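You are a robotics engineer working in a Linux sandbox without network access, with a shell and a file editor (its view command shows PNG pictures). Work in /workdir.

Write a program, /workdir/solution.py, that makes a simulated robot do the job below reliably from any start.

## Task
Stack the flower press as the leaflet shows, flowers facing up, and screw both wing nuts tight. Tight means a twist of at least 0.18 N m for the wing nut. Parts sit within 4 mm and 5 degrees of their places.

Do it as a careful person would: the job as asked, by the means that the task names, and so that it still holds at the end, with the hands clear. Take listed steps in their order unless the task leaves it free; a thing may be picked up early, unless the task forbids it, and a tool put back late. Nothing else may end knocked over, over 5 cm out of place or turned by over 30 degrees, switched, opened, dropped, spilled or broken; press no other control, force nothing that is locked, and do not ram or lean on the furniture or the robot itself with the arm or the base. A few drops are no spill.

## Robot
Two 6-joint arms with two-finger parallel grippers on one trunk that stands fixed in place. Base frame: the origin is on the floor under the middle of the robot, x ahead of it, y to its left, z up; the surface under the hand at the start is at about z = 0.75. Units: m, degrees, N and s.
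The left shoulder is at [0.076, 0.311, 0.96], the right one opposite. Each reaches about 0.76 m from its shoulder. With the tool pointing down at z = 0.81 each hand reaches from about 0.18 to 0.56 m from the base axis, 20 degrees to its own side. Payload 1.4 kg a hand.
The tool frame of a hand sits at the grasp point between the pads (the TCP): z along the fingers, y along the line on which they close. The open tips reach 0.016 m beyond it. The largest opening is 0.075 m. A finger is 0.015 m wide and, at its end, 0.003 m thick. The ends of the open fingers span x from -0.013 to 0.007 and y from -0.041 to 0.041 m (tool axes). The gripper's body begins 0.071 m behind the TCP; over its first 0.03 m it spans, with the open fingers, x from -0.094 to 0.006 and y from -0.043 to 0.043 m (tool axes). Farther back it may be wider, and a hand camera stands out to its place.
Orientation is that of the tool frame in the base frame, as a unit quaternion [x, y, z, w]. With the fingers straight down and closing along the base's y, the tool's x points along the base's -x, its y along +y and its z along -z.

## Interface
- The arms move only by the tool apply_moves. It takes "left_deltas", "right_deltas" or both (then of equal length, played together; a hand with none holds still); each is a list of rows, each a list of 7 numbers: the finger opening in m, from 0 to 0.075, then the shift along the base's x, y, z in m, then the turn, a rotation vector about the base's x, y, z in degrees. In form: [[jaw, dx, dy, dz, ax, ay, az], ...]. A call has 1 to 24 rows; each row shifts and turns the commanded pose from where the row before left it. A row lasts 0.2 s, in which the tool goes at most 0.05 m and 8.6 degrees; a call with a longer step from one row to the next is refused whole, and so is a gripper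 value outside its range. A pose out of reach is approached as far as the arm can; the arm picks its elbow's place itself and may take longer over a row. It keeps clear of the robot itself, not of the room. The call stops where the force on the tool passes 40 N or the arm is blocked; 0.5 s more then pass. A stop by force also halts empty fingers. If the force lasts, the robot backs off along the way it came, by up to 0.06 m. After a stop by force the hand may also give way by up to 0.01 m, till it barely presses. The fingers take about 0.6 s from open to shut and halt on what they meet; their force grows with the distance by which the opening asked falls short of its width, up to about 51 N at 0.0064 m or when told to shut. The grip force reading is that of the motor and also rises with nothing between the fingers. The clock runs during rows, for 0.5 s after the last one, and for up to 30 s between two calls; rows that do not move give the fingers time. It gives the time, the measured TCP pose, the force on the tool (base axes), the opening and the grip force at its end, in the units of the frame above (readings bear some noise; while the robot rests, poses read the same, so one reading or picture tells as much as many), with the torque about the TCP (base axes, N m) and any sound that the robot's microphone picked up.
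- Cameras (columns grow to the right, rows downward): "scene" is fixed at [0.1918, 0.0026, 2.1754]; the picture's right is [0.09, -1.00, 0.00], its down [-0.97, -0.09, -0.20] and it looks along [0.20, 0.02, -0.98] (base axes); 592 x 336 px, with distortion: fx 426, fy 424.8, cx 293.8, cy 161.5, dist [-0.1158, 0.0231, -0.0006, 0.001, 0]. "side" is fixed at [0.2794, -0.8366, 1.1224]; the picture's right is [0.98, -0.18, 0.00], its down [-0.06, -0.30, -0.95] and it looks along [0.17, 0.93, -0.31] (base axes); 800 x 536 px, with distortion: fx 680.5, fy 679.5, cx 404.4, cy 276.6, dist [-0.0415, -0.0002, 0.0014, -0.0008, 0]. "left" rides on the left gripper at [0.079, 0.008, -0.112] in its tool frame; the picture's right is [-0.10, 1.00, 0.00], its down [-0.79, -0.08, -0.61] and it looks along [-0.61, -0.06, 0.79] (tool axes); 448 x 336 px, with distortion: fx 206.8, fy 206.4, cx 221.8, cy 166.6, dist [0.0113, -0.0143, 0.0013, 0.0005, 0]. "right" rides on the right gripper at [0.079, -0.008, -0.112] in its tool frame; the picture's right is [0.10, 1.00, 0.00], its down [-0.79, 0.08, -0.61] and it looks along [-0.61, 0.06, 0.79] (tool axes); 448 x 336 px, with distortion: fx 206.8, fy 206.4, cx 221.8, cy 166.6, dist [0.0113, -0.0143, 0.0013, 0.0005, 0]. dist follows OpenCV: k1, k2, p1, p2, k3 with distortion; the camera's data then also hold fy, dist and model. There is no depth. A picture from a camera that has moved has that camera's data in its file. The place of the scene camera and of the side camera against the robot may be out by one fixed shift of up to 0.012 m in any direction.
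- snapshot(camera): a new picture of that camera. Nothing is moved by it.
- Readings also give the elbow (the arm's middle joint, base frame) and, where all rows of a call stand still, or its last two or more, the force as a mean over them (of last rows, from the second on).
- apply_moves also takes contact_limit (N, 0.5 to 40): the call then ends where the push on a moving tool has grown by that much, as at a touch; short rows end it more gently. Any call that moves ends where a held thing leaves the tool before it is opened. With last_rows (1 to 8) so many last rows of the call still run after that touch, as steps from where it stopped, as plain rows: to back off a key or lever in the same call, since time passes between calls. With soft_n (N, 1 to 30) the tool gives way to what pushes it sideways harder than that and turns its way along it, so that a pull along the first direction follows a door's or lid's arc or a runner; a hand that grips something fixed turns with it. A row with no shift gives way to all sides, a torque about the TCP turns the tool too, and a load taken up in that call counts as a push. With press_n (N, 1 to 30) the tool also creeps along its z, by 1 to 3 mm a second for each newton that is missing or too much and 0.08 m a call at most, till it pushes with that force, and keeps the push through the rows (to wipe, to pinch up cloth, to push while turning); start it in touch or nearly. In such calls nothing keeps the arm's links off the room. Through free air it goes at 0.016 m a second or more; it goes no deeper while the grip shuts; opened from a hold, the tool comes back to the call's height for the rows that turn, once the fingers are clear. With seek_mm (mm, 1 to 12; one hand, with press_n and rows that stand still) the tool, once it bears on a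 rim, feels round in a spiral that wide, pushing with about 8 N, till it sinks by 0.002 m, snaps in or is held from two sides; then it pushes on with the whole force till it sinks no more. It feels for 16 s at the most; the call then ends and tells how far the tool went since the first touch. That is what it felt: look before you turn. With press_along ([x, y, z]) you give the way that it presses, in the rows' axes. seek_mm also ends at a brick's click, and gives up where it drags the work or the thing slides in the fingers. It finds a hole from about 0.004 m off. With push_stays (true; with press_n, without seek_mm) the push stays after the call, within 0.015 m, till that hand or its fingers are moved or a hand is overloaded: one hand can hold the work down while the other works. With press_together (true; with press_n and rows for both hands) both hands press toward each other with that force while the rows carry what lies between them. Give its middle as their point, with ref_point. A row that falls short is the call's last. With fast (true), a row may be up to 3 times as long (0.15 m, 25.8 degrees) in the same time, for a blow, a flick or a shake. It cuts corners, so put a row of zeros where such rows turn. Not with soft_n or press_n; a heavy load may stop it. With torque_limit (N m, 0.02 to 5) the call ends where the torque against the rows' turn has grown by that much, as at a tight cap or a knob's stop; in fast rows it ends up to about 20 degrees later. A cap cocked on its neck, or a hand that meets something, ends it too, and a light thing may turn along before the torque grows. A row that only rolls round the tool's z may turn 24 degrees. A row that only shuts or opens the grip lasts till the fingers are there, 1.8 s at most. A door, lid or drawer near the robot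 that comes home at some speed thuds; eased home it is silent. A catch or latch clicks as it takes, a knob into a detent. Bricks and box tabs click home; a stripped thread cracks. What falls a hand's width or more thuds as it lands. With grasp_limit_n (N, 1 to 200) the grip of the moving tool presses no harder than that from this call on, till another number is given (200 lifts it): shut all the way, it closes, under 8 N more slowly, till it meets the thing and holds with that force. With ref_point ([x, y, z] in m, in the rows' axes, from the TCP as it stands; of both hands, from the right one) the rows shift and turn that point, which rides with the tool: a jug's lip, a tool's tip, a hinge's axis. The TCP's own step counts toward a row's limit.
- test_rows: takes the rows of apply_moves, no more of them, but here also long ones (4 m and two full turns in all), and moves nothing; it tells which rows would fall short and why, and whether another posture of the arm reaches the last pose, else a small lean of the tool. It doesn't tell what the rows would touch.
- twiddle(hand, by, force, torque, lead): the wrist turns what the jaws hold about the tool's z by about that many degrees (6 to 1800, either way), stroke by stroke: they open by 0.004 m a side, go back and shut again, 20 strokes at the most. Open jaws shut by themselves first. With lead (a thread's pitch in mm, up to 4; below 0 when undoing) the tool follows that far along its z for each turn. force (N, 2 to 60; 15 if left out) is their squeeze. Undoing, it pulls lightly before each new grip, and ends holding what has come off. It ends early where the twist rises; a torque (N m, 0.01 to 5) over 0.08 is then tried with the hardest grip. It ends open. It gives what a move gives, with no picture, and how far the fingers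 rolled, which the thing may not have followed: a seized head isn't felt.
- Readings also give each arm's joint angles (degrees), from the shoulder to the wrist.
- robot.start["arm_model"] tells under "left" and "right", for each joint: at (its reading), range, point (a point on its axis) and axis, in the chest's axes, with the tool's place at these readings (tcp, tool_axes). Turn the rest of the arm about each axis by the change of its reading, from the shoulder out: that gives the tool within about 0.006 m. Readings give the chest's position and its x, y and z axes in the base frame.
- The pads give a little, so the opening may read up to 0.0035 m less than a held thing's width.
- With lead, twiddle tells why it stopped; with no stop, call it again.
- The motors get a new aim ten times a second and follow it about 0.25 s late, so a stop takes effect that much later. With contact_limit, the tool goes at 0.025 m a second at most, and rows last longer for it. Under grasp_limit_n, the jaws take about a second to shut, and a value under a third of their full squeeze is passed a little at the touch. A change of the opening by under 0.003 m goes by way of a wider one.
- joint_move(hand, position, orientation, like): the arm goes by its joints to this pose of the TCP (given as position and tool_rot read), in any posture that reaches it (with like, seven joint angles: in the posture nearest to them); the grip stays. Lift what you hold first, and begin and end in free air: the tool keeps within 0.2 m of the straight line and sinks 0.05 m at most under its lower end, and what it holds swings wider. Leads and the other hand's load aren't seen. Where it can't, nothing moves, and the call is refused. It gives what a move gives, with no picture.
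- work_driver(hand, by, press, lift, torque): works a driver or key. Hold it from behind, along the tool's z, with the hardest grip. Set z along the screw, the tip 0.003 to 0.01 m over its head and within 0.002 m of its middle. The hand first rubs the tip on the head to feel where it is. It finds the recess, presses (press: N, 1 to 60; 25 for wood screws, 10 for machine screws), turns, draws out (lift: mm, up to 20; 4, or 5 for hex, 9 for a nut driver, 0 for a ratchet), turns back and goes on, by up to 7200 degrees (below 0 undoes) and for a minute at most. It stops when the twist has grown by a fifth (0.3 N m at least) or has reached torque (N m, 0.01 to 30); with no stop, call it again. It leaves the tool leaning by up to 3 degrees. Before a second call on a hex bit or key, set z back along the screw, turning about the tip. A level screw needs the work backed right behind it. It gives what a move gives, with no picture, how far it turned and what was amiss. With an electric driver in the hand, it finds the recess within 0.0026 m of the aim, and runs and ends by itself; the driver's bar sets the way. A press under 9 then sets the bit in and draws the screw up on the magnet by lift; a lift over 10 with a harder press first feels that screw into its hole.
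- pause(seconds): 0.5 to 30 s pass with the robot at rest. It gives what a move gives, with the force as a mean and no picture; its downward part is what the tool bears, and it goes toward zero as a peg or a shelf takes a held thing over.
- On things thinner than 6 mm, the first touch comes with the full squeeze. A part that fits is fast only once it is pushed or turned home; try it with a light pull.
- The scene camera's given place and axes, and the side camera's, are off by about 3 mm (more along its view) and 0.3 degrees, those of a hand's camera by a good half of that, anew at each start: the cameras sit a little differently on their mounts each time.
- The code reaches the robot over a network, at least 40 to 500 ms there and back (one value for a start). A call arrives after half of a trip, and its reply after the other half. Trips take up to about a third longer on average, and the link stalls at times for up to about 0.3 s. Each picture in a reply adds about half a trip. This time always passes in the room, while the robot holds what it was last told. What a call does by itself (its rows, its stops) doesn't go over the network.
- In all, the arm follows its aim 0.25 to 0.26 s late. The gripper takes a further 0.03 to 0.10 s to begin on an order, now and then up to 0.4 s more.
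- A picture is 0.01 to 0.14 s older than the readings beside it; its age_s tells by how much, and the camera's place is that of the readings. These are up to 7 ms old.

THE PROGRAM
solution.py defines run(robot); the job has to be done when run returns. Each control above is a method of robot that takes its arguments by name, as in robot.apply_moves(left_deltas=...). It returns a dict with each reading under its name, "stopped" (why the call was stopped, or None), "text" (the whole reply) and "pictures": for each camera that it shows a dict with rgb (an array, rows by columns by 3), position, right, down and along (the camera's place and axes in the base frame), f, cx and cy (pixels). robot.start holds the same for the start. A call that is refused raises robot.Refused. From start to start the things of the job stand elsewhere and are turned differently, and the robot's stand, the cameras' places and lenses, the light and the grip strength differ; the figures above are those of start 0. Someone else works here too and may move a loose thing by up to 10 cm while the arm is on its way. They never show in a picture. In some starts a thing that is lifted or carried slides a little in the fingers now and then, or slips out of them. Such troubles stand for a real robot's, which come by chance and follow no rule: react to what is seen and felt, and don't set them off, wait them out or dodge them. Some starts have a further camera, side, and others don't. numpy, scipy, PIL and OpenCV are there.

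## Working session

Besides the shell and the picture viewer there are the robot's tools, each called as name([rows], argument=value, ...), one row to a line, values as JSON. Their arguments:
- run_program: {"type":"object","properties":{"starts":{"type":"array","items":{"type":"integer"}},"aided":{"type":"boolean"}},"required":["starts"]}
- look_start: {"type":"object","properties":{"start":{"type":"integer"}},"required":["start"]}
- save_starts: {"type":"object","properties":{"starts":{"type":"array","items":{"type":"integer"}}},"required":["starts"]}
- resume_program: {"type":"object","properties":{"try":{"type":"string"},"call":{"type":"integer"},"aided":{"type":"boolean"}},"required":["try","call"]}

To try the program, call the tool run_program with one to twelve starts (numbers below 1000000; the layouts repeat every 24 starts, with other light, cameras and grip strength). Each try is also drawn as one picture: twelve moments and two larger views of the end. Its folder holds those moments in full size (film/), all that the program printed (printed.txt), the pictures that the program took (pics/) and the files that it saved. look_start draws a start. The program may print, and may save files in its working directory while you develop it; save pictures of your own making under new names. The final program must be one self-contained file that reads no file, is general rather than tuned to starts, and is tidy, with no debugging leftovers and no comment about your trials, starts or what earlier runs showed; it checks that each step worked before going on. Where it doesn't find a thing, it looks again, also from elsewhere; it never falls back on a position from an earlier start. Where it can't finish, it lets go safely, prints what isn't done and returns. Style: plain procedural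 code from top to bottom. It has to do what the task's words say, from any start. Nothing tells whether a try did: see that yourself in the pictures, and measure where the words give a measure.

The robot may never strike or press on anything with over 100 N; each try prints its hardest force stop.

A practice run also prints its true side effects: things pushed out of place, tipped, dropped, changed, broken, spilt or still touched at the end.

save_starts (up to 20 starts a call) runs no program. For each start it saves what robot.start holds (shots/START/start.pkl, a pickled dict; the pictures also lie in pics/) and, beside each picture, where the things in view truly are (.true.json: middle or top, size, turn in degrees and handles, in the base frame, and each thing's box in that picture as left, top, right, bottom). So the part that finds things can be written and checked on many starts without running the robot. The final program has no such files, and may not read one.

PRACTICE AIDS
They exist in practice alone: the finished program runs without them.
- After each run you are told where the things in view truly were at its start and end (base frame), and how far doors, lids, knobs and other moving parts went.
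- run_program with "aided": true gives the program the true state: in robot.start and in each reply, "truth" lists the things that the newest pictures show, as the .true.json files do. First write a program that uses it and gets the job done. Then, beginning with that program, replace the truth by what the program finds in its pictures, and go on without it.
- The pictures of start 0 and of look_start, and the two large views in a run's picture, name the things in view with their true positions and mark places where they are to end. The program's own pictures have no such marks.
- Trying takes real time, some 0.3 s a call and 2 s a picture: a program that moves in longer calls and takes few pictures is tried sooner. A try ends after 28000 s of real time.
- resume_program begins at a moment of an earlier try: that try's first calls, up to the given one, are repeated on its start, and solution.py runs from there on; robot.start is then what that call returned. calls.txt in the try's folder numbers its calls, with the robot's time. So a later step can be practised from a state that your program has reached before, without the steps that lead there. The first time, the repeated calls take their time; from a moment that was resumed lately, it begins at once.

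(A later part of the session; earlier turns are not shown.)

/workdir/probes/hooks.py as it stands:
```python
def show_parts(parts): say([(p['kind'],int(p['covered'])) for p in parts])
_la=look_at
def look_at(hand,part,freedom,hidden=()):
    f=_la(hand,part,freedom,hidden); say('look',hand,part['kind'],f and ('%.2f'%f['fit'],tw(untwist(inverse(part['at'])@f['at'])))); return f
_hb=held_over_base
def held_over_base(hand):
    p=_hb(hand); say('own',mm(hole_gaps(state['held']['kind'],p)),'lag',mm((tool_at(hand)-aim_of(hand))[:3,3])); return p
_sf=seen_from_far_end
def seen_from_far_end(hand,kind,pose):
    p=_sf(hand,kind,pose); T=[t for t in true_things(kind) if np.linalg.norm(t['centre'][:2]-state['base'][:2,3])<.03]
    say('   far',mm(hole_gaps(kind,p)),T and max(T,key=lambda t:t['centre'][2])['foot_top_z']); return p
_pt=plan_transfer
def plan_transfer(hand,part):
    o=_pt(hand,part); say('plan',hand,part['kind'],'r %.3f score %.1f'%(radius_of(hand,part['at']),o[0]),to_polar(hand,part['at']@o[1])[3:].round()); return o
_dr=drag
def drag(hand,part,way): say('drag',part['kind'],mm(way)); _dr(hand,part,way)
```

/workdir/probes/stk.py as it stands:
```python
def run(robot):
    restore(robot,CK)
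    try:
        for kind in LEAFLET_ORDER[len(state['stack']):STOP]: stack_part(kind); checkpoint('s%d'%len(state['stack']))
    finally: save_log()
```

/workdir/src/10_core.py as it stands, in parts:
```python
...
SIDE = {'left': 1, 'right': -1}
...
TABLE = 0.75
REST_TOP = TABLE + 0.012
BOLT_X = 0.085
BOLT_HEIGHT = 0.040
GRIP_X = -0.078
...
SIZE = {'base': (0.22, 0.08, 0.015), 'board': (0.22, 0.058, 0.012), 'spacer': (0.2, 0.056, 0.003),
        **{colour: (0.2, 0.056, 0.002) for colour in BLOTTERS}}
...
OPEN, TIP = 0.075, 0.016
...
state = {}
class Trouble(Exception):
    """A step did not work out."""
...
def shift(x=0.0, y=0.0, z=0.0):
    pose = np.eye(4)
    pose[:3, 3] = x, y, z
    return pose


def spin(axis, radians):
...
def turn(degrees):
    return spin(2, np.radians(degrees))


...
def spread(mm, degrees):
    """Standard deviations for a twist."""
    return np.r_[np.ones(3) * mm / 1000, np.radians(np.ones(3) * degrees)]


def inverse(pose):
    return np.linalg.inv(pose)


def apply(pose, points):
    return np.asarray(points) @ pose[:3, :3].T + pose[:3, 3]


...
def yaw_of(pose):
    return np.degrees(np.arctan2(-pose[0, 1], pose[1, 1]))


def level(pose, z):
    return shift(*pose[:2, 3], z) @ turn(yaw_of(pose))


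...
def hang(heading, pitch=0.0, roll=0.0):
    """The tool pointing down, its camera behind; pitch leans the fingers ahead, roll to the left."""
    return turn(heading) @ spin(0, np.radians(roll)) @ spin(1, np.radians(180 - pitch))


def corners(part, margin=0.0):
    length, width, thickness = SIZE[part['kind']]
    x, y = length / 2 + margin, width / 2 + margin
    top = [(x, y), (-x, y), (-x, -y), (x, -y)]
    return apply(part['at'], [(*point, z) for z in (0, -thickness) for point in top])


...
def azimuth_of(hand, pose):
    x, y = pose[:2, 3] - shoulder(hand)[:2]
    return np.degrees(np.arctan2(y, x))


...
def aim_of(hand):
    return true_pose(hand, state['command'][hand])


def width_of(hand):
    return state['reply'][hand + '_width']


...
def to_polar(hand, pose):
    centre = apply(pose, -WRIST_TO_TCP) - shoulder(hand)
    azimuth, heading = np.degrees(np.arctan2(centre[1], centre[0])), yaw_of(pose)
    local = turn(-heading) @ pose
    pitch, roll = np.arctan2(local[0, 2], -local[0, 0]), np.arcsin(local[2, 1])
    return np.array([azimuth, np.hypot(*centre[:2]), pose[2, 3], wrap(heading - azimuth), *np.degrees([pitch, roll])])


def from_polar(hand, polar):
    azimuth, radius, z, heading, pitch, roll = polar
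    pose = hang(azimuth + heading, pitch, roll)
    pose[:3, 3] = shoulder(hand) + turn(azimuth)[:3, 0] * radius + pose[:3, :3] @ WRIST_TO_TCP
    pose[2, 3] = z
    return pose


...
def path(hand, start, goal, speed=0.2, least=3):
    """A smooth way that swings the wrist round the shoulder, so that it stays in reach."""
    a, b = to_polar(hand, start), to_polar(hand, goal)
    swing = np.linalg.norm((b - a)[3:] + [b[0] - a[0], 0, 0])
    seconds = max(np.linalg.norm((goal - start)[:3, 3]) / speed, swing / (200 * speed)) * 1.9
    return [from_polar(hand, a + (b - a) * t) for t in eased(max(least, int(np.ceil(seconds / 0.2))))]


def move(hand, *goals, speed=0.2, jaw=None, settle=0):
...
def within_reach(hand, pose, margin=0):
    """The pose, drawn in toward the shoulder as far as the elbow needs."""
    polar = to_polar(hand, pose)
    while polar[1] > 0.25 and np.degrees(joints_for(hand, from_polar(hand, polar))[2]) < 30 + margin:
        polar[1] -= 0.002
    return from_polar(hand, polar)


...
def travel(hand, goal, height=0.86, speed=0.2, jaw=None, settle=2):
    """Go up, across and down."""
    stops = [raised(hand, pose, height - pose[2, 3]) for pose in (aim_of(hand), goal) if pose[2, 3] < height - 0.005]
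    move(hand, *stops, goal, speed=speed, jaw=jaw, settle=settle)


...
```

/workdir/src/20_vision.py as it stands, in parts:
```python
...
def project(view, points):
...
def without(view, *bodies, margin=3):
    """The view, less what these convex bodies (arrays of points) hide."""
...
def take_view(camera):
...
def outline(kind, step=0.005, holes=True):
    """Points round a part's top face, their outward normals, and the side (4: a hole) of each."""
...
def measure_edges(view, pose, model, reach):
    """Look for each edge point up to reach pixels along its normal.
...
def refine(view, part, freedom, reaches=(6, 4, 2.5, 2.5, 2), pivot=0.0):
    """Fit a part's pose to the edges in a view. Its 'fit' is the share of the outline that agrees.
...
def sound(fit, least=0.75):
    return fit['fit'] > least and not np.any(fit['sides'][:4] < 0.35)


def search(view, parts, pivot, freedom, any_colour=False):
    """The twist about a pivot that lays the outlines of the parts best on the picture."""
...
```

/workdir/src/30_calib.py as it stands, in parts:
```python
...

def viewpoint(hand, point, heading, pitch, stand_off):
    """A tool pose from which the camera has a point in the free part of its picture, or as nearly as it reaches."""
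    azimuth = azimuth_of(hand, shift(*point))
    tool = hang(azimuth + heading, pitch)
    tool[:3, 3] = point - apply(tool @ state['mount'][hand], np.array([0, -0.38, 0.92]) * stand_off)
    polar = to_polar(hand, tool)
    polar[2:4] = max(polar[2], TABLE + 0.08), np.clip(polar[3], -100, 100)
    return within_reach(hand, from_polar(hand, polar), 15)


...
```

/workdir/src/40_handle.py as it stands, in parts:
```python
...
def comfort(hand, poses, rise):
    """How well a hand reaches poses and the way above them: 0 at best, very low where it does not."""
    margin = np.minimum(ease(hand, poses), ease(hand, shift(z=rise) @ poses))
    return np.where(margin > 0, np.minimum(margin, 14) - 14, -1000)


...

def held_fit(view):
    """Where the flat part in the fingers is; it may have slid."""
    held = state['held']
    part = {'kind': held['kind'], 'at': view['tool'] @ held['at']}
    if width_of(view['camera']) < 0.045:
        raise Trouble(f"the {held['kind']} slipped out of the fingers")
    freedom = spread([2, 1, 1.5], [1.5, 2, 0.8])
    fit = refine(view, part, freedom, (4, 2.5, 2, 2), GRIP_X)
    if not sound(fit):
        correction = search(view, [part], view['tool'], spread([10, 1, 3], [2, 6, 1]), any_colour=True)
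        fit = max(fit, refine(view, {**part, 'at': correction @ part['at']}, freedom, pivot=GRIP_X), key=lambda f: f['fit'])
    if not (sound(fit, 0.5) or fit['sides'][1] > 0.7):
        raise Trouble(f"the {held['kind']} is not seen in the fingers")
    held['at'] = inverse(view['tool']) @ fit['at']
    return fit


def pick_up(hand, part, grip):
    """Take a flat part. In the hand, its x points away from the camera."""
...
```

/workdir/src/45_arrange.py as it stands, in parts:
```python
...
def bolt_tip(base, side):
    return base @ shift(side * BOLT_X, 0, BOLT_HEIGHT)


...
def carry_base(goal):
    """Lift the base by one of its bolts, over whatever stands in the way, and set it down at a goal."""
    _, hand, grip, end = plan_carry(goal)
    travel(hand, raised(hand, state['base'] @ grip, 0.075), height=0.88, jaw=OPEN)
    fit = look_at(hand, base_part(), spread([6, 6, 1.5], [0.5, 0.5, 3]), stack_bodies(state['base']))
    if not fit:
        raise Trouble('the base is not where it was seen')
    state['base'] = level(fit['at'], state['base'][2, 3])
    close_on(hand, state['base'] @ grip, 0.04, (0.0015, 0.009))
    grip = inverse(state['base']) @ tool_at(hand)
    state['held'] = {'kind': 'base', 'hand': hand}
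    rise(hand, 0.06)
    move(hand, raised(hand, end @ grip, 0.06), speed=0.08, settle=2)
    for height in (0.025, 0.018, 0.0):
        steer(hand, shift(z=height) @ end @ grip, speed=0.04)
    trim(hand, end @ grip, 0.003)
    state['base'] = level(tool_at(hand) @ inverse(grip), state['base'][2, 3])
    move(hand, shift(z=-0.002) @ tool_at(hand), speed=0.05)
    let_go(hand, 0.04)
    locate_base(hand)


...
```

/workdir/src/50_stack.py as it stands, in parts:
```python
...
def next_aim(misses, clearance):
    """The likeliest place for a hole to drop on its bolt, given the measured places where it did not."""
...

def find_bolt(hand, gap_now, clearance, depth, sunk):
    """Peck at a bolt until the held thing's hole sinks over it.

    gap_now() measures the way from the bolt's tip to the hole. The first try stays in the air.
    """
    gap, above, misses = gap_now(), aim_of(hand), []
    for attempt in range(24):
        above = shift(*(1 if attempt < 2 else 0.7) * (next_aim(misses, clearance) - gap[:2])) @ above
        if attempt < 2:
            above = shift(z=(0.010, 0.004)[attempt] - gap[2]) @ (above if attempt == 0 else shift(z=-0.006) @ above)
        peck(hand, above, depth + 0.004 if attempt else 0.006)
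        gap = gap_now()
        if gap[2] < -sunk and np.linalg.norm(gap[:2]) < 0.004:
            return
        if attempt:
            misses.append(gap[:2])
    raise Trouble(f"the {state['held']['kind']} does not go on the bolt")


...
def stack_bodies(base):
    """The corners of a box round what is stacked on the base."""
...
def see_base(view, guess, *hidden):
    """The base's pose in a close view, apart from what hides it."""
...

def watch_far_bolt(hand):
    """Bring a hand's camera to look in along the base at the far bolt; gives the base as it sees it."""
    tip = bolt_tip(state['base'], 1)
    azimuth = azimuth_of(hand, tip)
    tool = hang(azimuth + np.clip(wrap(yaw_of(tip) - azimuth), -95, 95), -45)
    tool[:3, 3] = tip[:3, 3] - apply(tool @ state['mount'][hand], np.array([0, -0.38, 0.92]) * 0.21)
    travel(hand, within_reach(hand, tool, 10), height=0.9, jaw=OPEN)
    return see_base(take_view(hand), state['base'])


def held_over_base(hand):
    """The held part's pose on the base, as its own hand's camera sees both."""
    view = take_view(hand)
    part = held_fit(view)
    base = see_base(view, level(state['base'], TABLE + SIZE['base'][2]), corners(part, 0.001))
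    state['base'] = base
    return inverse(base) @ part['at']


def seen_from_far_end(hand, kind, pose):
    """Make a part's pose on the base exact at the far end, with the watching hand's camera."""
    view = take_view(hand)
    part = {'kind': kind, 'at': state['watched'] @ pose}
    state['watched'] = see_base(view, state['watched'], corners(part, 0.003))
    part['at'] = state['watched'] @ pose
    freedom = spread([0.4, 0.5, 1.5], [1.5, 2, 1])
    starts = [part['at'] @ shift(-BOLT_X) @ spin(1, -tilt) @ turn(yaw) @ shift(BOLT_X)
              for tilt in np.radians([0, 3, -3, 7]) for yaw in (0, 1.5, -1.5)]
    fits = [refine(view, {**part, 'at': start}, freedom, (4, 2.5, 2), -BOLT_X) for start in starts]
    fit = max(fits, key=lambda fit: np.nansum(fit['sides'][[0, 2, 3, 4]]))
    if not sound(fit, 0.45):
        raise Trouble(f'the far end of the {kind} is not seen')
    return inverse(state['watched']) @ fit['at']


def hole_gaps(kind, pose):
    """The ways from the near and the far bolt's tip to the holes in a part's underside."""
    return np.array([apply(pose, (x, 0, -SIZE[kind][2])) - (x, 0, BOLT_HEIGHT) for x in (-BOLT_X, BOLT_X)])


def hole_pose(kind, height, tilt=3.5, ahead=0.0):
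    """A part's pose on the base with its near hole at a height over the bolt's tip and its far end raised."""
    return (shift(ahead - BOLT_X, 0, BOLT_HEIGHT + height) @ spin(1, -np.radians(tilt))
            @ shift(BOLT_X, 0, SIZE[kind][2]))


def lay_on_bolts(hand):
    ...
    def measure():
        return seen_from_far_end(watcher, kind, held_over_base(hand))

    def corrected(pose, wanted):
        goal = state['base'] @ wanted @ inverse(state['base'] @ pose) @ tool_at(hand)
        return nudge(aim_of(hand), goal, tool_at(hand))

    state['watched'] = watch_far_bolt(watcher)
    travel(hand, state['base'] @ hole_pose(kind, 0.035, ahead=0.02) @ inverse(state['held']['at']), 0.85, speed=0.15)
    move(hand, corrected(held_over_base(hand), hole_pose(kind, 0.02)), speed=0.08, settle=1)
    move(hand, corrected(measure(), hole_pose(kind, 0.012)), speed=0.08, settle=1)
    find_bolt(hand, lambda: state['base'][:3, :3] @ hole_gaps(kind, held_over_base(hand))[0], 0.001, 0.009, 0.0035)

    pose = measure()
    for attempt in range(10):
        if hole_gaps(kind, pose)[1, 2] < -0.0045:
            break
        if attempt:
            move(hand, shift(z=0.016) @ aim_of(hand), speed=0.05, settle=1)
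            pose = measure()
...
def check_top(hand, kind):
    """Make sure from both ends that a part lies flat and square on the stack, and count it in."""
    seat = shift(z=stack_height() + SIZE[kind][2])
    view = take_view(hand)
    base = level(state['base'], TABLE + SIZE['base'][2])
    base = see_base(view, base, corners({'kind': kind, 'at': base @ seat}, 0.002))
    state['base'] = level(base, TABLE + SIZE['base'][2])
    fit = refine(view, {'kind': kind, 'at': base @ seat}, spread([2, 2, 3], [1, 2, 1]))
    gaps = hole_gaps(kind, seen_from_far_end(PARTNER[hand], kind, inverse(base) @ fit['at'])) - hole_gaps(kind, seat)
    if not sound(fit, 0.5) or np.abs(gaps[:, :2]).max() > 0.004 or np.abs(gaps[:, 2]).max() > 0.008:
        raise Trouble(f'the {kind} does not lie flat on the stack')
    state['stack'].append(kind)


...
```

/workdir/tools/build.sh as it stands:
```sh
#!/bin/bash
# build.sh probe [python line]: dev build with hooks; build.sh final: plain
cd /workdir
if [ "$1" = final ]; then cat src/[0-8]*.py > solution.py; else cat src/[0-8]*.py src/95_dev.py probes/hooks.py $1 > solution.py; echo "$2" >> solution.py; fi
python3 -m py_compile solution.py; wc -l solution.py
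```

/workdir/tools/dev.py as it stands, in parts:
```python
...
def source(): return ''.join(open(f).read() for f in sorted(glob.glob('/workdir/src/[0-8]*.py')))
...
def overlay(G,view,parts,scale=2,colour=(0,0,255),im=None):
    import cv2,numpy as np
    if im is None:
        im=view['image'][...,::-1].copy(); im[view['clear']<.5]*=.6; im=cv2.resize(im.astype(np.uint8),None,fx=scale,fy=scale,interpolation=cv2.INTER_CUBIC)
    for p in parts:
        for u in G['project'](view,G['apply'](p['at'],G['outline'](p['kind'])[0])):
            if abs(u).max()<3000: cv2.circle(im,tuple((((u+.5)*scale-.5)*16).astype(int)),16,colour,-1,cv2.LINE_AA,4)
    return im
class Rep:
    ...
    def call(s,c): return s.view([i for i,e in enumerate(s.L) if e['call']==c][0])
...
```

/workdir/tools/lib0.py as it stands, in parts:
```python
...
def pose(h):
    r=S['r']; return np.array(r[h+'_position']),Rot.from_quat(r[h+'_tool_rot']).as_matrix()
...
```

View /workdir/view/a.png

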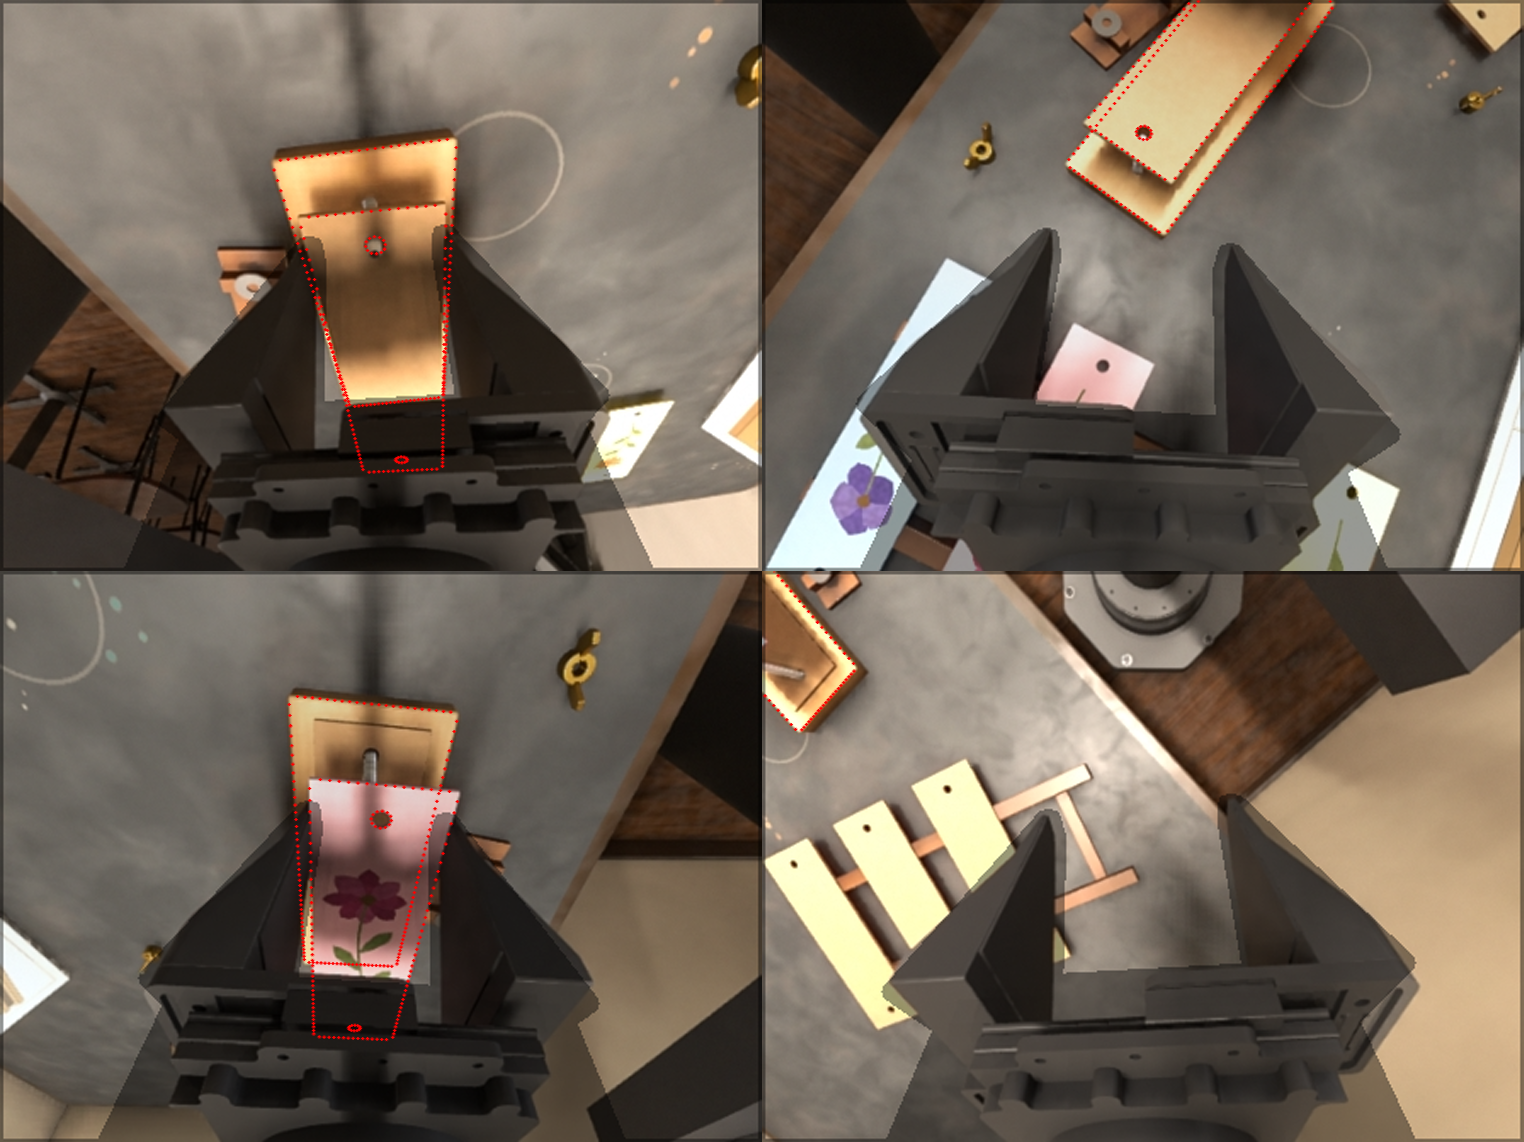

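```bash
cd /workdir && cat > tools/ed.py <<'EOF'
def sub(path,old,new,count=1):
    s=open(path).read(); assert old in s,(path,old); open(path,'w').write(s.replace(old,new,count))
def swap(path,name,new):
    """replace top-level def name by new text"""
    import re
    s=open(path).read(); m=re.search(r'^def %s\(.*?(?=^\S|\Z)'%name,s.replace('\ndef %s('%name,'\ndef %s('%name),re.S|re.M)
    a=s.index('def %s('%name) if s.startswith('def %s('%name) else s.index('\ndef %s('%name)+1
    m=re.search(r'^\S',s[a+1:][s[a+1:].index('\n'):],re.M); b=len(s) if not m else a+1+s[a+1:].index('\n')+m.start()
    open(path,'w').write(s[:a]+(new.strip('\n')+'\n\n\n' if new.strip() else '')+s[b:])
EOF
python3 - <<'EOF'
import sys; sys.path.insert(0,'tools')
from ed import *
swap('src/30_calib.py','viewpoint','''
def sighting(hand, point, heading, pitch, stand_off):
    """The tool pose from which the camera has a point in the free part of its picture."""
    tool = hang(heading, pitch)
    tool[:3, 3] = point - apply(tool @ state['mount'][hand], np.array([0, -0.38, 0.92]) * stand_off)
    return tool


def viewpoint(hand, point, heading, pitch, stand_off):
    """A sighting with a heading that counts from the arm's direction, as nearly as the arm reaches it."""
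    polar = to_polar(hand, sighting(hand, point, azimuth_of(hand, shift(*point)) + heading, pitch, stand_off))
    polar[2:4] = max(polar[2], TABLE + 0.08), np.clip(polar[3], -100, 100)
    return within_reach(hand, from_polar(hand, polar), 15)
''')
swap('src/50_stack.py','watch_far_bolt','''
def watch_far_bolt(hand):
    """Bring a hand's camera to look in along the base at the far bolt; gives the base as it sees it."""
    tip = bolt_tip(state['base'], 1)
    leans = list(itertools.product(range(-70, 71, 10), (-45, -35)))
    poses = np.array([sighting(hand, tip[:3, 3], yaw_of(tip) + aside, pitch, 0.21) for aside, pitch in leans])
    scores = comfort(hand, poses, 0.02) - [0.2 * (abs(aside) + pitch) for aside, pitch in leans]
    travel(hand, within_reach(hand, poses[scores.argmax()]), height=0.9, jaw=OPEN)
    return see_base(take_view(hand), state['base'])
''')
swap('src/50_stack.py','peck','''
def peck(hand, low, stroke):
    """Go up, round and straight down to a pose. On the same way, friction leaves about the same error."""
    high = shift(z=stroke) @ low
    aside = shift(*turn(azimuth_of(hand, low))[:2, :2] @ (-0.005, 0.005))
    move(hand, shift(z=high[2, 3] - aim_of(hand)[2, 3]) @ aim_of(hand), aside @ high, high, low, speed=0.06, settle=1)
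''')
swap('src/50_stack.py','find_bolt','''
def find_bolt(hand, gap_now, clearance, depth):
    """Peck at a bolt until the held thing's hole sinks over it, by up to depth.

    gap_now() measures the way from the bolt's tip to the hole. The first peck ends in the air.
    """
    centred = shift(*-gap_now()) @ aim_of(hand)
    peck(hand, shift(z=0.006) @ centred, 0.016)
    centred = shift(*-gap_now()) @ aim_of(hand)
    misses = []
    for attempt in range(20):
        aim = next_aim(misses, clearance)
        peck(hand, shift(*aim, -depth) @ centred, depth + 0.012)
        gap = gap_now()
        if gap[2] < 0.001 - depth / 2 and np.linalg.norm(gap[:2]) < 0.004:
            return
        misses.append(gap[:2])
        centred = shift(*(aim - gap[:2]) * max(0.3, 1 / (attempt + 1.4))) @ centred
    raise Trouble(f"the {state['held']['kind']} does not go on the bolt")
''')
sub('src/50_stack.py','0.001, 0.009, 0.0035)','0.001, 0.007)')
EOF
tools/build.sh probes/stk.py "CK='/workdir/runs/013_start2/ck_arr.pkl'; STOP=8"
```

```text
1376 solution.py
```

resume_program(try="013_start2", call=91, aided=true)

```text
start 2: the program crashed; ended at 312 s after 28 calls; force stops 0; side effects: pr card0 is still touched; picture: runs/018_start2/film.png
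truly, at the start (base frame, m): press base middle [0.54, 0.025, 0.778], turned -106.0 degrees; corrugated spacer middle [0.404, 0.355, 0.763], turned -110.0 degrees; pink flower blotter middle [0.504, -0.271, 0.763], turned -87.0 degrees; corrugated spacer middle [0.486, 0.325, 0.763], turned -110.0 degrees; yellow flower blotter middle [0.678, -0.263, 0.763], turned -87.0 degrees; corrugated spacer middle [0.567, 0.295, 0.763], turned -110.0 degrees; blue flower blotter middle [0.417, -0.275, 0.763], turned -87.0 degrees; corrugated spacer middle [0.649, 0.265, 0.763], turned -110.0 degrees; press board middle [0.541, -0.233, 0.77], turned -133.0 degrees; washer middle [0.399, 0.064, 0.764], turned -104.0 degrees; washer middle [0.386, 0.014, 0.764], turned -104.0 degrees; wing nut middle [0.361, -0.105, 0.758], turned -82.0 degrees; wing nut middle [0.647, 0.122, 0.758], turned -128.0 degrees; washer rest middle [0.393, 0.039, 0.756], turned -104.0 degrees; drying rest middle [0.526, 0.31, 0.756], turned -110.0 degrees; drying rest middle [0.548, -0.269, 0.756], turned -87.0 degrees
truly, at the end (base frame, m): press base middle [0.465, 0.018, 0.778], turned -96.0 degrees; corrugated spacer middle [0.465, 0.017, 0.804], turned 84.0 degrees; pink flower blotter middle [0.504, -0.271, 0.763], turned -87.0 degrees; corrugated spacer middle [0.486, 0.325, 0.763], turned -110.0 degrees; yellow flower blotter middle [0.678, -0.263, 0.763], turned -87.0 degrees; corrugated spacer middle [0.567, 0.295, 0.763], turned -110.0 degrees; blue flower blotter middle [0.417, -0.275, 0.763], turned -87.0 degrees; corrugated spacer middle [0.649, 0.265, 0.763], turned -110.0 degrees; press board middle [0.475, -0.447, 0.756], turned -180.0 degrees; washer middle [0.399, 0.064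, 0.764], turned -104.0 degrees; washer middle [0.386, 0.014, 0.764], turned -104.0 degrees; wing nut middle [0.361, -0.105, 0.758], turned -82.0 degrees; wing nut middle [0.647, 0.122, 0.758], turned -128.0 degrees; washer rest middle [0.393, 0.039, 0.756], turned -104.0 degrees; drying rest middle [0.548, -0.269, 0.756], turned -87.0 degrees; drying rest middle [0.526, 0.31, 0.756], turned -110.0 degrees
[94 254s] plan left spacer r 0.350 score -0.1 [66.  0.  0.]
[96 261s] look left spacer ('1.00', [-1.2, -0.9, 0.1, 0.02, -0.34, -0.11])
[109 294s] own [[15.5, 2.2, 36.3], [15.2, 3.3, 46.7]] lag [1.2, 2.0, -0.0]
[111 297s] own [[4.0, -4.8, 17.5], [3.8, -6.1, 24.9]] lag [-2.7, 0.1, -2.1]
[112 297s]    far [[4.2, -4.7, 17.9], [4.1, -5.1, 22.7]] [0.82, 0.831]
[114 301s] own [[-1.5, 1.2, 12.0], [-2.1, 0.3, 25.4]] lag [-1.5, 1.1, -2.0]
[116 305s] own [[-2.9, 4.4, 12.8], [-3.5, 3.2, 27.2]] lag [2.0, 1.7, 4.3]
[118 310s] own [[0.5, 0.6, -6.7], [-0.7, 1.1, 13.4]] lag [2.5, 1.4, 4.8]
Traceback (most recent call last):
  File "solution.py", line 1374, in run
    for kind in LEAFLET_ORDER[len(state['stack']):STOP]: stack_part(kind); checkpoint('s%d'%len(state['stack']))
                                                         ~~~~~~~~~~^^^^^^
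  File "solution.py", line 1319, in stack_part
    lay_on_bolts(hand)
    ~~~~~~~~~~~~^^^^^^
  File "solution.py", line 1256, in lay_on_bolts
    pose = measure()
  File "solution.py", line 1244, in measure
    return seen_from_far_end(watcher, kind, held_over_base(hand))
                                            ~~~~~~~~~~~~~~^^^^^^
  File "solution.py", line 1361, in held_over_base
    p=_hb(hand); say('own',mm(hole_gaps(state['held']['kind'],p)),'lag',mm((tool_at(hand)-aim_of(hand))[:3,3])); return p
  File "solution.py", line 1207, in held_over_base
    base = see_base(view, level(state['base'], TABLE + SIZE['base'][2]), corners(part, 0.001))
  File "solution.py", line 1190, in see_base
    raise Trouble('the base is not where it was seen')
<run_path>.Trouble: the base is not where it was seen
```

```bash
cd /workdir && cat > tools/far1.py <<'EOF'
import pickle,numpy as np,sys,cv2
sys.path.insert(0,'tools'); import dev
exec(dev.source())
R=dev.Rep(globals(),sys.argv[1]); ims=[]
def dots(v,part,im):
    m=outline(part['kind']); miss,_,vis=measure_edges(v,part['at'],m,2)
    for u,a,b in zip(project(v,apply(part['at'],m[0])),miss,vis):
        if b: cv2.circle(im,tuple((((u+.5)*5-.5)).round().astype(int)),2,(0,255,0) if abs(a)<1 else (0,0,255),-1)
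for c in sys.argv[2:]:
    v=R.call(int(c)); part=held_fit(v); g=level(state['base'],.765)
    vb=without(v,corners(part,.001),*stack_bodies(g),margin=2)
    f=refine(vb,{'kind':'base','at':g},spread([4,4,1.5],[.4,.4,1.5])); print(c,part['fit'],part['sides'],f['fit'],f['sides'])
    im=dev.overlay(globals(),v,[],scale=5); dots(v,part,im); dots(vb,f,im); ims.append(im[300:1300,720:1480])
cv2.imwrite('view/a.png',np.hstack(ims))
EOF
python3 tools/far1.py 018_start2 116 119
```

```text
116 0.9795918367346939 [       nan 1.         1.         1.         0.91666667] 1.0 [nan  1.  1.  1. nan]
119 0.7833333333333333 [       nan 1.         0.625      1.         0.41666667] 0.5 [nan nan  1. nan nan]
```

View /workdir/view/a.png

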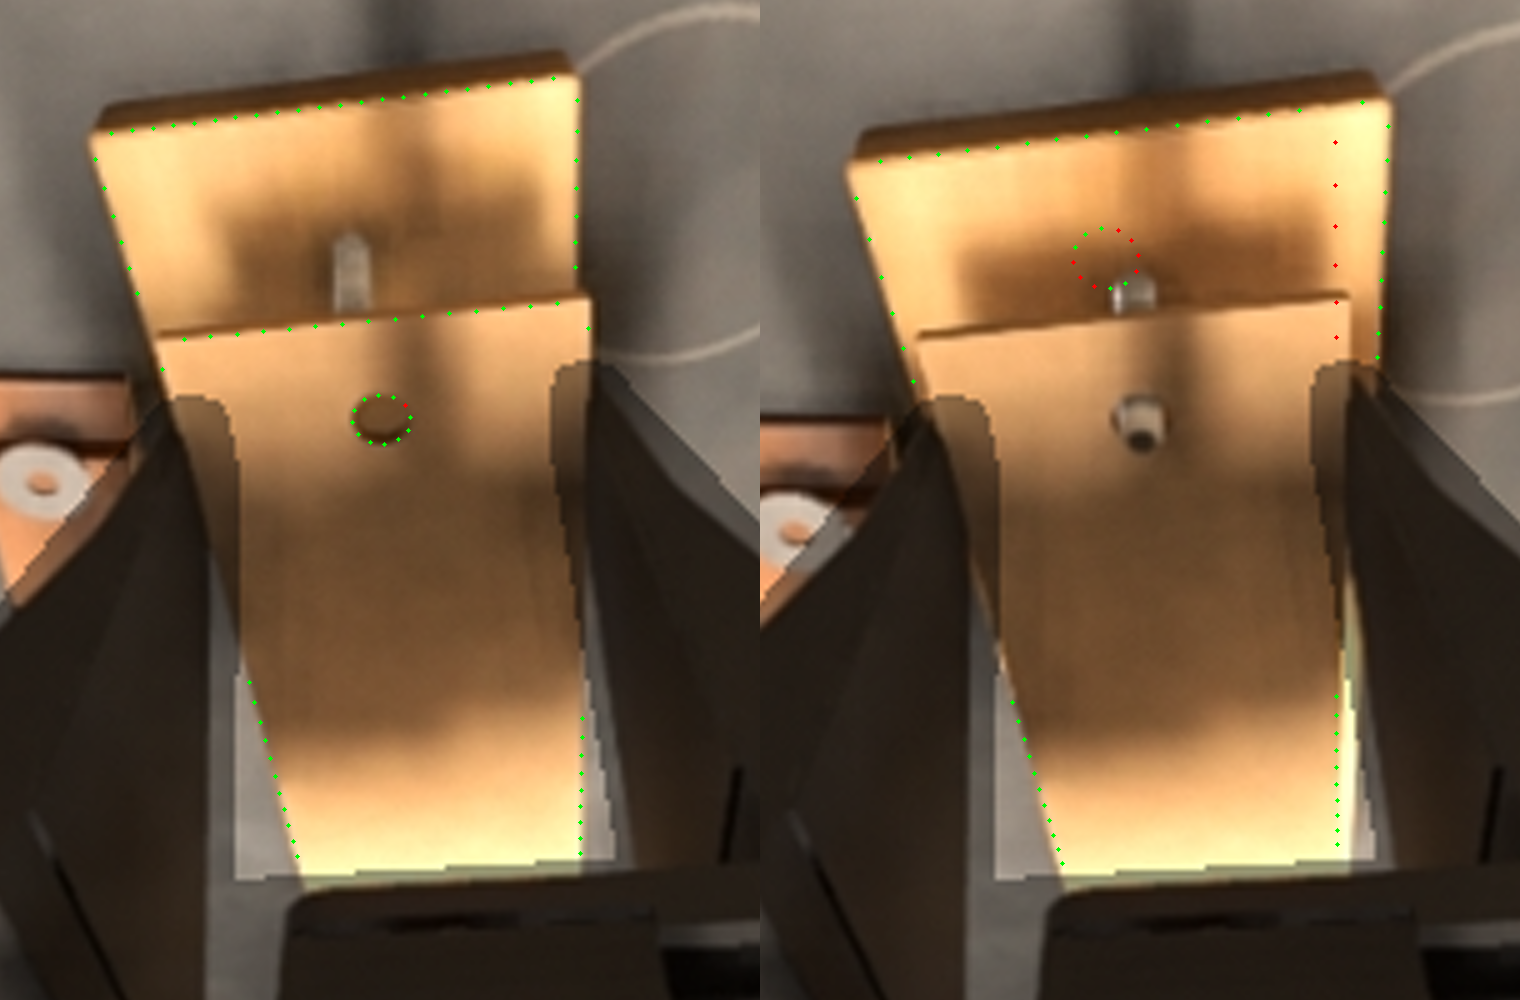

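```bash
cd /workdir && python3 - <<'EOF'
import sys; sys.path.insert(0,'tools')
from ed import *
swap('src/40_handle.py','held_fit','''
def held_fit(view):
    """Find where the flat part sits in the fingers, with the bare table behind it; it may have slid."""
    held = state['held']
    part = {'kind': held['kind'], 'at': view['tool'] @ held['at']}
    if width_of(view['camera']) < 0.045:
        raise Trouble(f"the {held['kind']} slipped out of the fingers")
    freedom = spread([2, 1, 1.5], [1.5, 2, 0.8])
    fit = refine(view, part, freedom, (4, 2.5, 2, 2), GRIP_X)
    if not sound(fit, 0.85):
        correction = search(view, [part], view['tool'], spread([10, 1, 3], [2, 6, 1]), any_colour=True)
        other = refine(view, {**part, 'at': correction @ part['at']}, freedom, pivot=GRIP_X)
        fit = max(fit, other, key=lambda option: np.nansum(option['sides']))
    if not sound(fit, 0.5):
        raise Trouble(f"the {held['kind']} is not seen in the fingers")
    held['at'] = inverse(view['tool']) @ fit['at']
    return fit
''')
swap('src/50_stack.py','held_over_base','''
def held_over_base(hand):
    """The held part's pose on the base, as its own hand's camera sees the near ends of both."""
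    view, held = take_view(hand), state['held']
    part = refine(view, {'kind': held['kind'], 'at': view['tool'] @ held['at']}, spread([1, 0.4, 0.5], [0.5, 0.5, 0.4]),
                  (3, 2, 2), GRIP_X)
    if width_of(hand) < 0.045 or not np.nanmax(part['sides'][[1, 4]]) > 0.6:
        raise Trouble(f"the {held['kind']} slid in the fingers")
    state['base'] = see_base(view, level(state['base'], BASE_TOP), corners(part, 0.001))
    return inverse(state['base']) @ part['at']
''')
sub('src/50_stack.py','''    travel(hand, state['base'] @ hole_pose(kind, 0.035, ahead=0.02) @ inverse(state['held']['at']), 0.85, speed=0.15)
    move(hand, corrected(held_over_base(hand), hole_pose(kind, 0.02)), speed=0.08, settle=1)
    move(hand, corrected(measure(), hole_pose(kind, 0.012)), speed=0.08, settle=1)
''','''    beside = shift(y=-0.085 * SIDE[hand]) @ hole_pose(kind, 0.03)
    travel(hand, state['base'] @ beside @ inverse(state['held']['at']), 0.85, speed=0.15)
    held_fit(take_view(hand))
    move(hand, corrected(held_over_base(hand), hole_pose(kind, 0.022)), speed=0.1, settle=1)
    move(hand, corrected(measure(), hole_pose(kind, 0.014)), speed=0.08, settle=1)
''')
sub('src/50_stack.py','def hole_pose(kind, height, tilt=3.5, ahead=0.0):','def hole_pose(kind, height, tilt=3.5):')
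sub('src/50_stack.py','''    return (shift(ahead - BOLT_X, 0, BOLT_HEIGHT + height) @ spin(1, -np.radians(tilt))
            @ shift(BOLT_X, 0, SIZE[kind][2]))''','''    return shift(-BOLT_X, 0, BOLT_HEIGHT + height) @ spin(1, -np.radians(tilt)) @ shift(BOLT_X, 0, SIZE[kind][2])''')
sub('src/10_core.py','REST_TOP = TABLE + 0.012\n','REST_TOP, BASE_TOP = TABLE + 0.012, TABLE + 0.015\n')
for f in ('src/50_stack.py','src/45_arrange.py'):
    s=open(f).read().replace("TABLE + SIZE['base'][2]",'BASE_TOP').replace("state['base'][2, 3])","BASE_TOP)"); open(f,'w').write(s)
EOF
tools/build.sh probes/stk.py "CK='/workdir/runs/013_start2/ck_arr.pkl'; STOP=8"
```

```text
1380 solution.py
```

resume_program(try="013_start2", call=91, aided=true)

```text
start 2: the program crashed; ended at 313 s after 30 calls; force stops 0; side effects: pr card0 is still touched; picture: runs/019_start2/film.png
truly, at the start (base frame, m): press base middle [0.54, 0.025, 0.778], turned -106.0 degrees; corrugated spacer middle [0.404, 0.355, 0.763], turned -110.0 degrees; pink flower blotter middle [0.504, -0.271, 0.763], turned -87.0 degrees; corrugated spacer middle [0.486, 0.325, 0.763], turned -110.0 degrees; yellow flower blotter middle [0.678, -0.263, 0.763], turned -87.0 degrees; corrugated spacer middle [0.567, 0.295, 0.763], turned -110.0 degrees; blue flower blotter middle [0.417, -0.275, 0.763], turned -87.0 degrees; corrugated spacer middle [0.649, 0.265, 0.763], turned -110.0 degrees; press board middle [0.541, -0.233, 0.77], turned -133.0 degrees; washer middle [0.399, 0.064, 0.764], turned -104.0 degrees; washer middle [0.386, 0.014, 0.764], turned -104.0 degrees; wing nut middle [0.361, -0.105, 0.758], turned -82.0 degrees; wing nut middle [0.647, 0.122, 0.758], turned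 -128.0 degrees; washer rest middle [0.393, 0.039, 0.756], turned -104.0 degrees; drying rest middle [0.526, 0.31, 0.756], turned -110.0 degrees; drying rest middle [0.548, -0.269, 0.756], turned -87.0 degrees
truly, at the end (base frame, m): press base middle [0.465, 0.018, 0.778], turned -96.0 degrees; corrugated spacer middle [0.465, 0.018, 0.804], turned 84.0 degrees; pink flower blotter middle [0.504, -0.271, 0.763], turned -87.0 degrees; corrugated spacer middle [0.486, 0.325, 0.763], turned -110.0 degrees; yellow flower blotter middle [0.678, -0.263, 0.763], turned -87.0 degrees; corrugated spacer middle [0.567, 0.295, 0.763], turned -110.0 degrees; blue flower blotter middle [0.417, -0.275, 0.763], turned -87.0 degrees; corrugated spacer middle [0.649, 0.265, 0.763], turned -110.0 degrees; press board middle [0.475, -0.447, 0.756], turned -180.0 degrees; washer middle [0.399, 0.064, 0.764], turned -104.0 degrees; washer middle [0.386, 0.014, 0.764], turned -104.0 degrees; wing nut middle [0.361, -0.105, 0.758], turned -82.0 degrees; wing nut middle [0.647, 0.122, 0.758], turned -128.0 degrees; washer rest middle [0.393, 0.039, 0.756], turned -104.0 degrees; drying rest middle [0.548, -0.269, 0.756], turned -87.0 degrees; drying rest middle [0.526, 0.31, 0.756], turned -110.0 degrees
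[94 254s] plan left spacer r 0.350 score -0.1 [66.  0.  0.]
[96 260s] look left spacer ('1.00', [-1.3, -0.9, 0.2, 0.15, -0.3, -0.08])
[110 294s] own [[-4.6, -83.5, 32.4], [-5.0, -82.6, 42.9]] lag [2.1, 2.6, 1.4]
[112 299s] own [[4.5, -0.2, 23.8], [4.2, -1.4, 33.8]] lag [0.7, -0.3, 3.1]
[113 299s]    far [[4.6, -0.1, 24.6], [4.5, -0.5, 30.4]] [0.825, 0.84]
[115 302s] own [[-1.5, -0.5, 12.1], [-2.1, -0.8, 26.0]] lag [0.7, 0.6, 2.3]
[117 306s] own [[-2.9, 2.3, 8.4], [-3.5, 1.4, 22.6]] lag [2.3, 1.7, 4.7]
[119 311s] own [[-0.6, -0.4, -6.8], [-1.1, -1.0, 6.8]] lag [2.1, 2.2, 5.1]
[120 311s] own [[-0.5, -0.5, -6.9], [-1.0, -1.0, 6.8]] lag [2.1, 2.2, 5.1]
Traceback (most recent call last):
  File "solution.py", line 1378, in run
    for kind in LEAFLET_ORDER[len(state['stack']):STOP]: stack_part(kind); checkpoint('s%d'%len(state['stack']))
                                                         ~~~~~~~~~~^^^^^^
  File "solution.py", line 1323, in stack_part
    lay_on_bolts(hand)
    ~~~~~~~~~~~~^^^^^^
  File "solution.py", line 1260, in lay_on_bolts
    pose = measure()
  File "solution.py", line 1246, in measure
    return seen_from_far_end(watcher, kind, held_over_base(hand))
  File "solution.py", line 1368, in seen_from_far_end
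    p=_sf(hand,kind,pose); T=[t for t in true_things(kind) if np.linalg.norm(t['centre'][:2]-state['base'][:2,3])<.03]
  File "solution.py", line 1227, in seen_from_far_end
    raise Trouble(f'the far end of the {kind} is not seen')
<run_path>.Trouble: the far end of the spacer is not seen
```

```bash
cd /workdir && cat > tools/far2.py <<'EOF'
import pickle,numpy as np,sys,cv2
sys.path.insert(0,'tools'); import dev
exec(dev.source())
R=dev.Rep(globals(),sys.argv[1]); ims=[]
def dots(v,part,im,s=4):
    m=outline(part['kind']); miss,_,vis=measure_edges(v,part['at'],m,2)
    for u,a,b in zip(project(v,apply(part['at'],m[0])),miss,vis):
        if b: cv2.circle(im,tuple((((u+.5)*s-.5)).round().astype(int)),2,(0,255,0) if abs(a)<1 else (0,0,255),-1)
_s=sound
def sound(f,least=.75):
    global last; last=f; print('   ',f['kind'],round(f['fit'],2),f['sides'].round(2)); return _s(f,least)
for c in sys.argv[2:]:
    v=R.call(int(c)-1); pose=held_over_base(v['camera']); kind=state['held']['kind']
    v=R.call(int(c))
    try: seen_from_far_end(v['camera'],kind,pose)
    except Trouble as t: print(t)
    print(hole_gaps(kind,inverse(state['watched'])@last['at'])*1000)
    im=dev.overlay(globals(),v,[],scale=4); dots(v,last,im); ims.append(im[:700,520:1300])
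cv2.imwrite('view/a.png',np.hstack(ims))
EOF
python3 tools/far2.py 019_start2 113 121
```

```text
    base 1.0 [nan  1.  1.  1. nan]
    base 1.0 [ 1. nan  1.  1. nan]
    spacer 0.91 [1.    nan 0.69 1.   1.  ]
[[ 4.62406273 -0.13565092 24.6205436 ]
 [ 4.52598424 -0.54778847 30.37964172]]
    base 1.0 [nan  1.  1.  1. nan]
    base 1.0 [ 1. nan  1.  1. nan]
    spacer 0.63 [1.    nan 0.57 0.24 0.83]
the far end of the spacer is not seen
[[-0.40183016 -0.3196325  -6.66558717]
 [-0.76776286 -0.34071453  4.48263086]]
```

View /workdir/view/a.png

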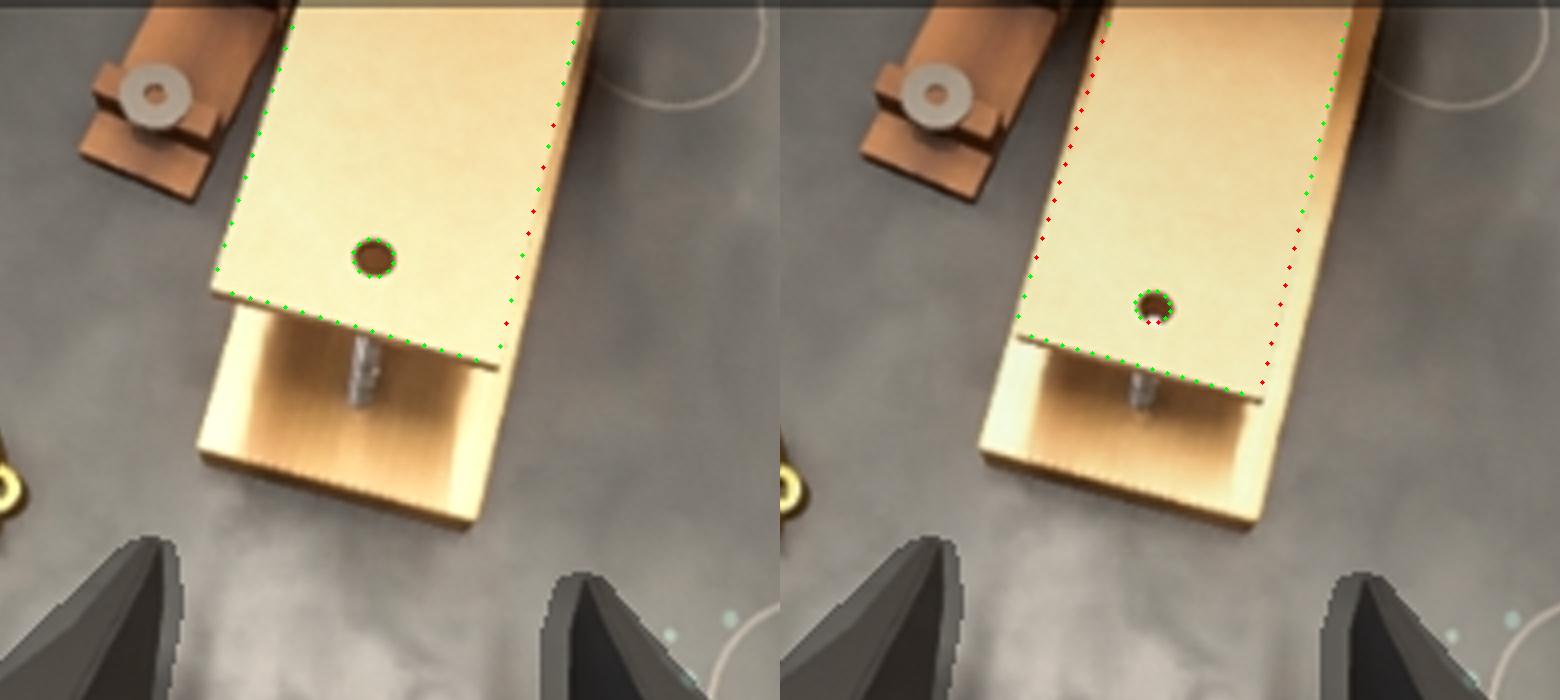

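```bash
cd /workdir && python3 - <<'EOF'
import sys; sys.path.insert(0,'tools')
from ed import *
sub('src/50_stack.py','''    fit = max(fits, key=lambda fit: np.nansum(fit['sides'][[0, 2, 3, 4]]))
    if not sound(fit, 0.45):
''','''    fit = max(fits, key=lambda fit: np.nansum(fit['sides'] * [1, 0, 0.5, 0.5, 1]))
    if not fit['sides'][0] > 0.6:
''')
sub('src/50_stack.py',"    if not sound(fit, 0.5) or np.abs(gaps","    if not fit['sides'][1] > 0.5 or np.abs(gaps")
EOF
tools/build.sh probes/stk.py "CK='/workdir/runs/013_start2/ck_arr.pkl'; STOP=8"
```

```text
1380 solution.py
```

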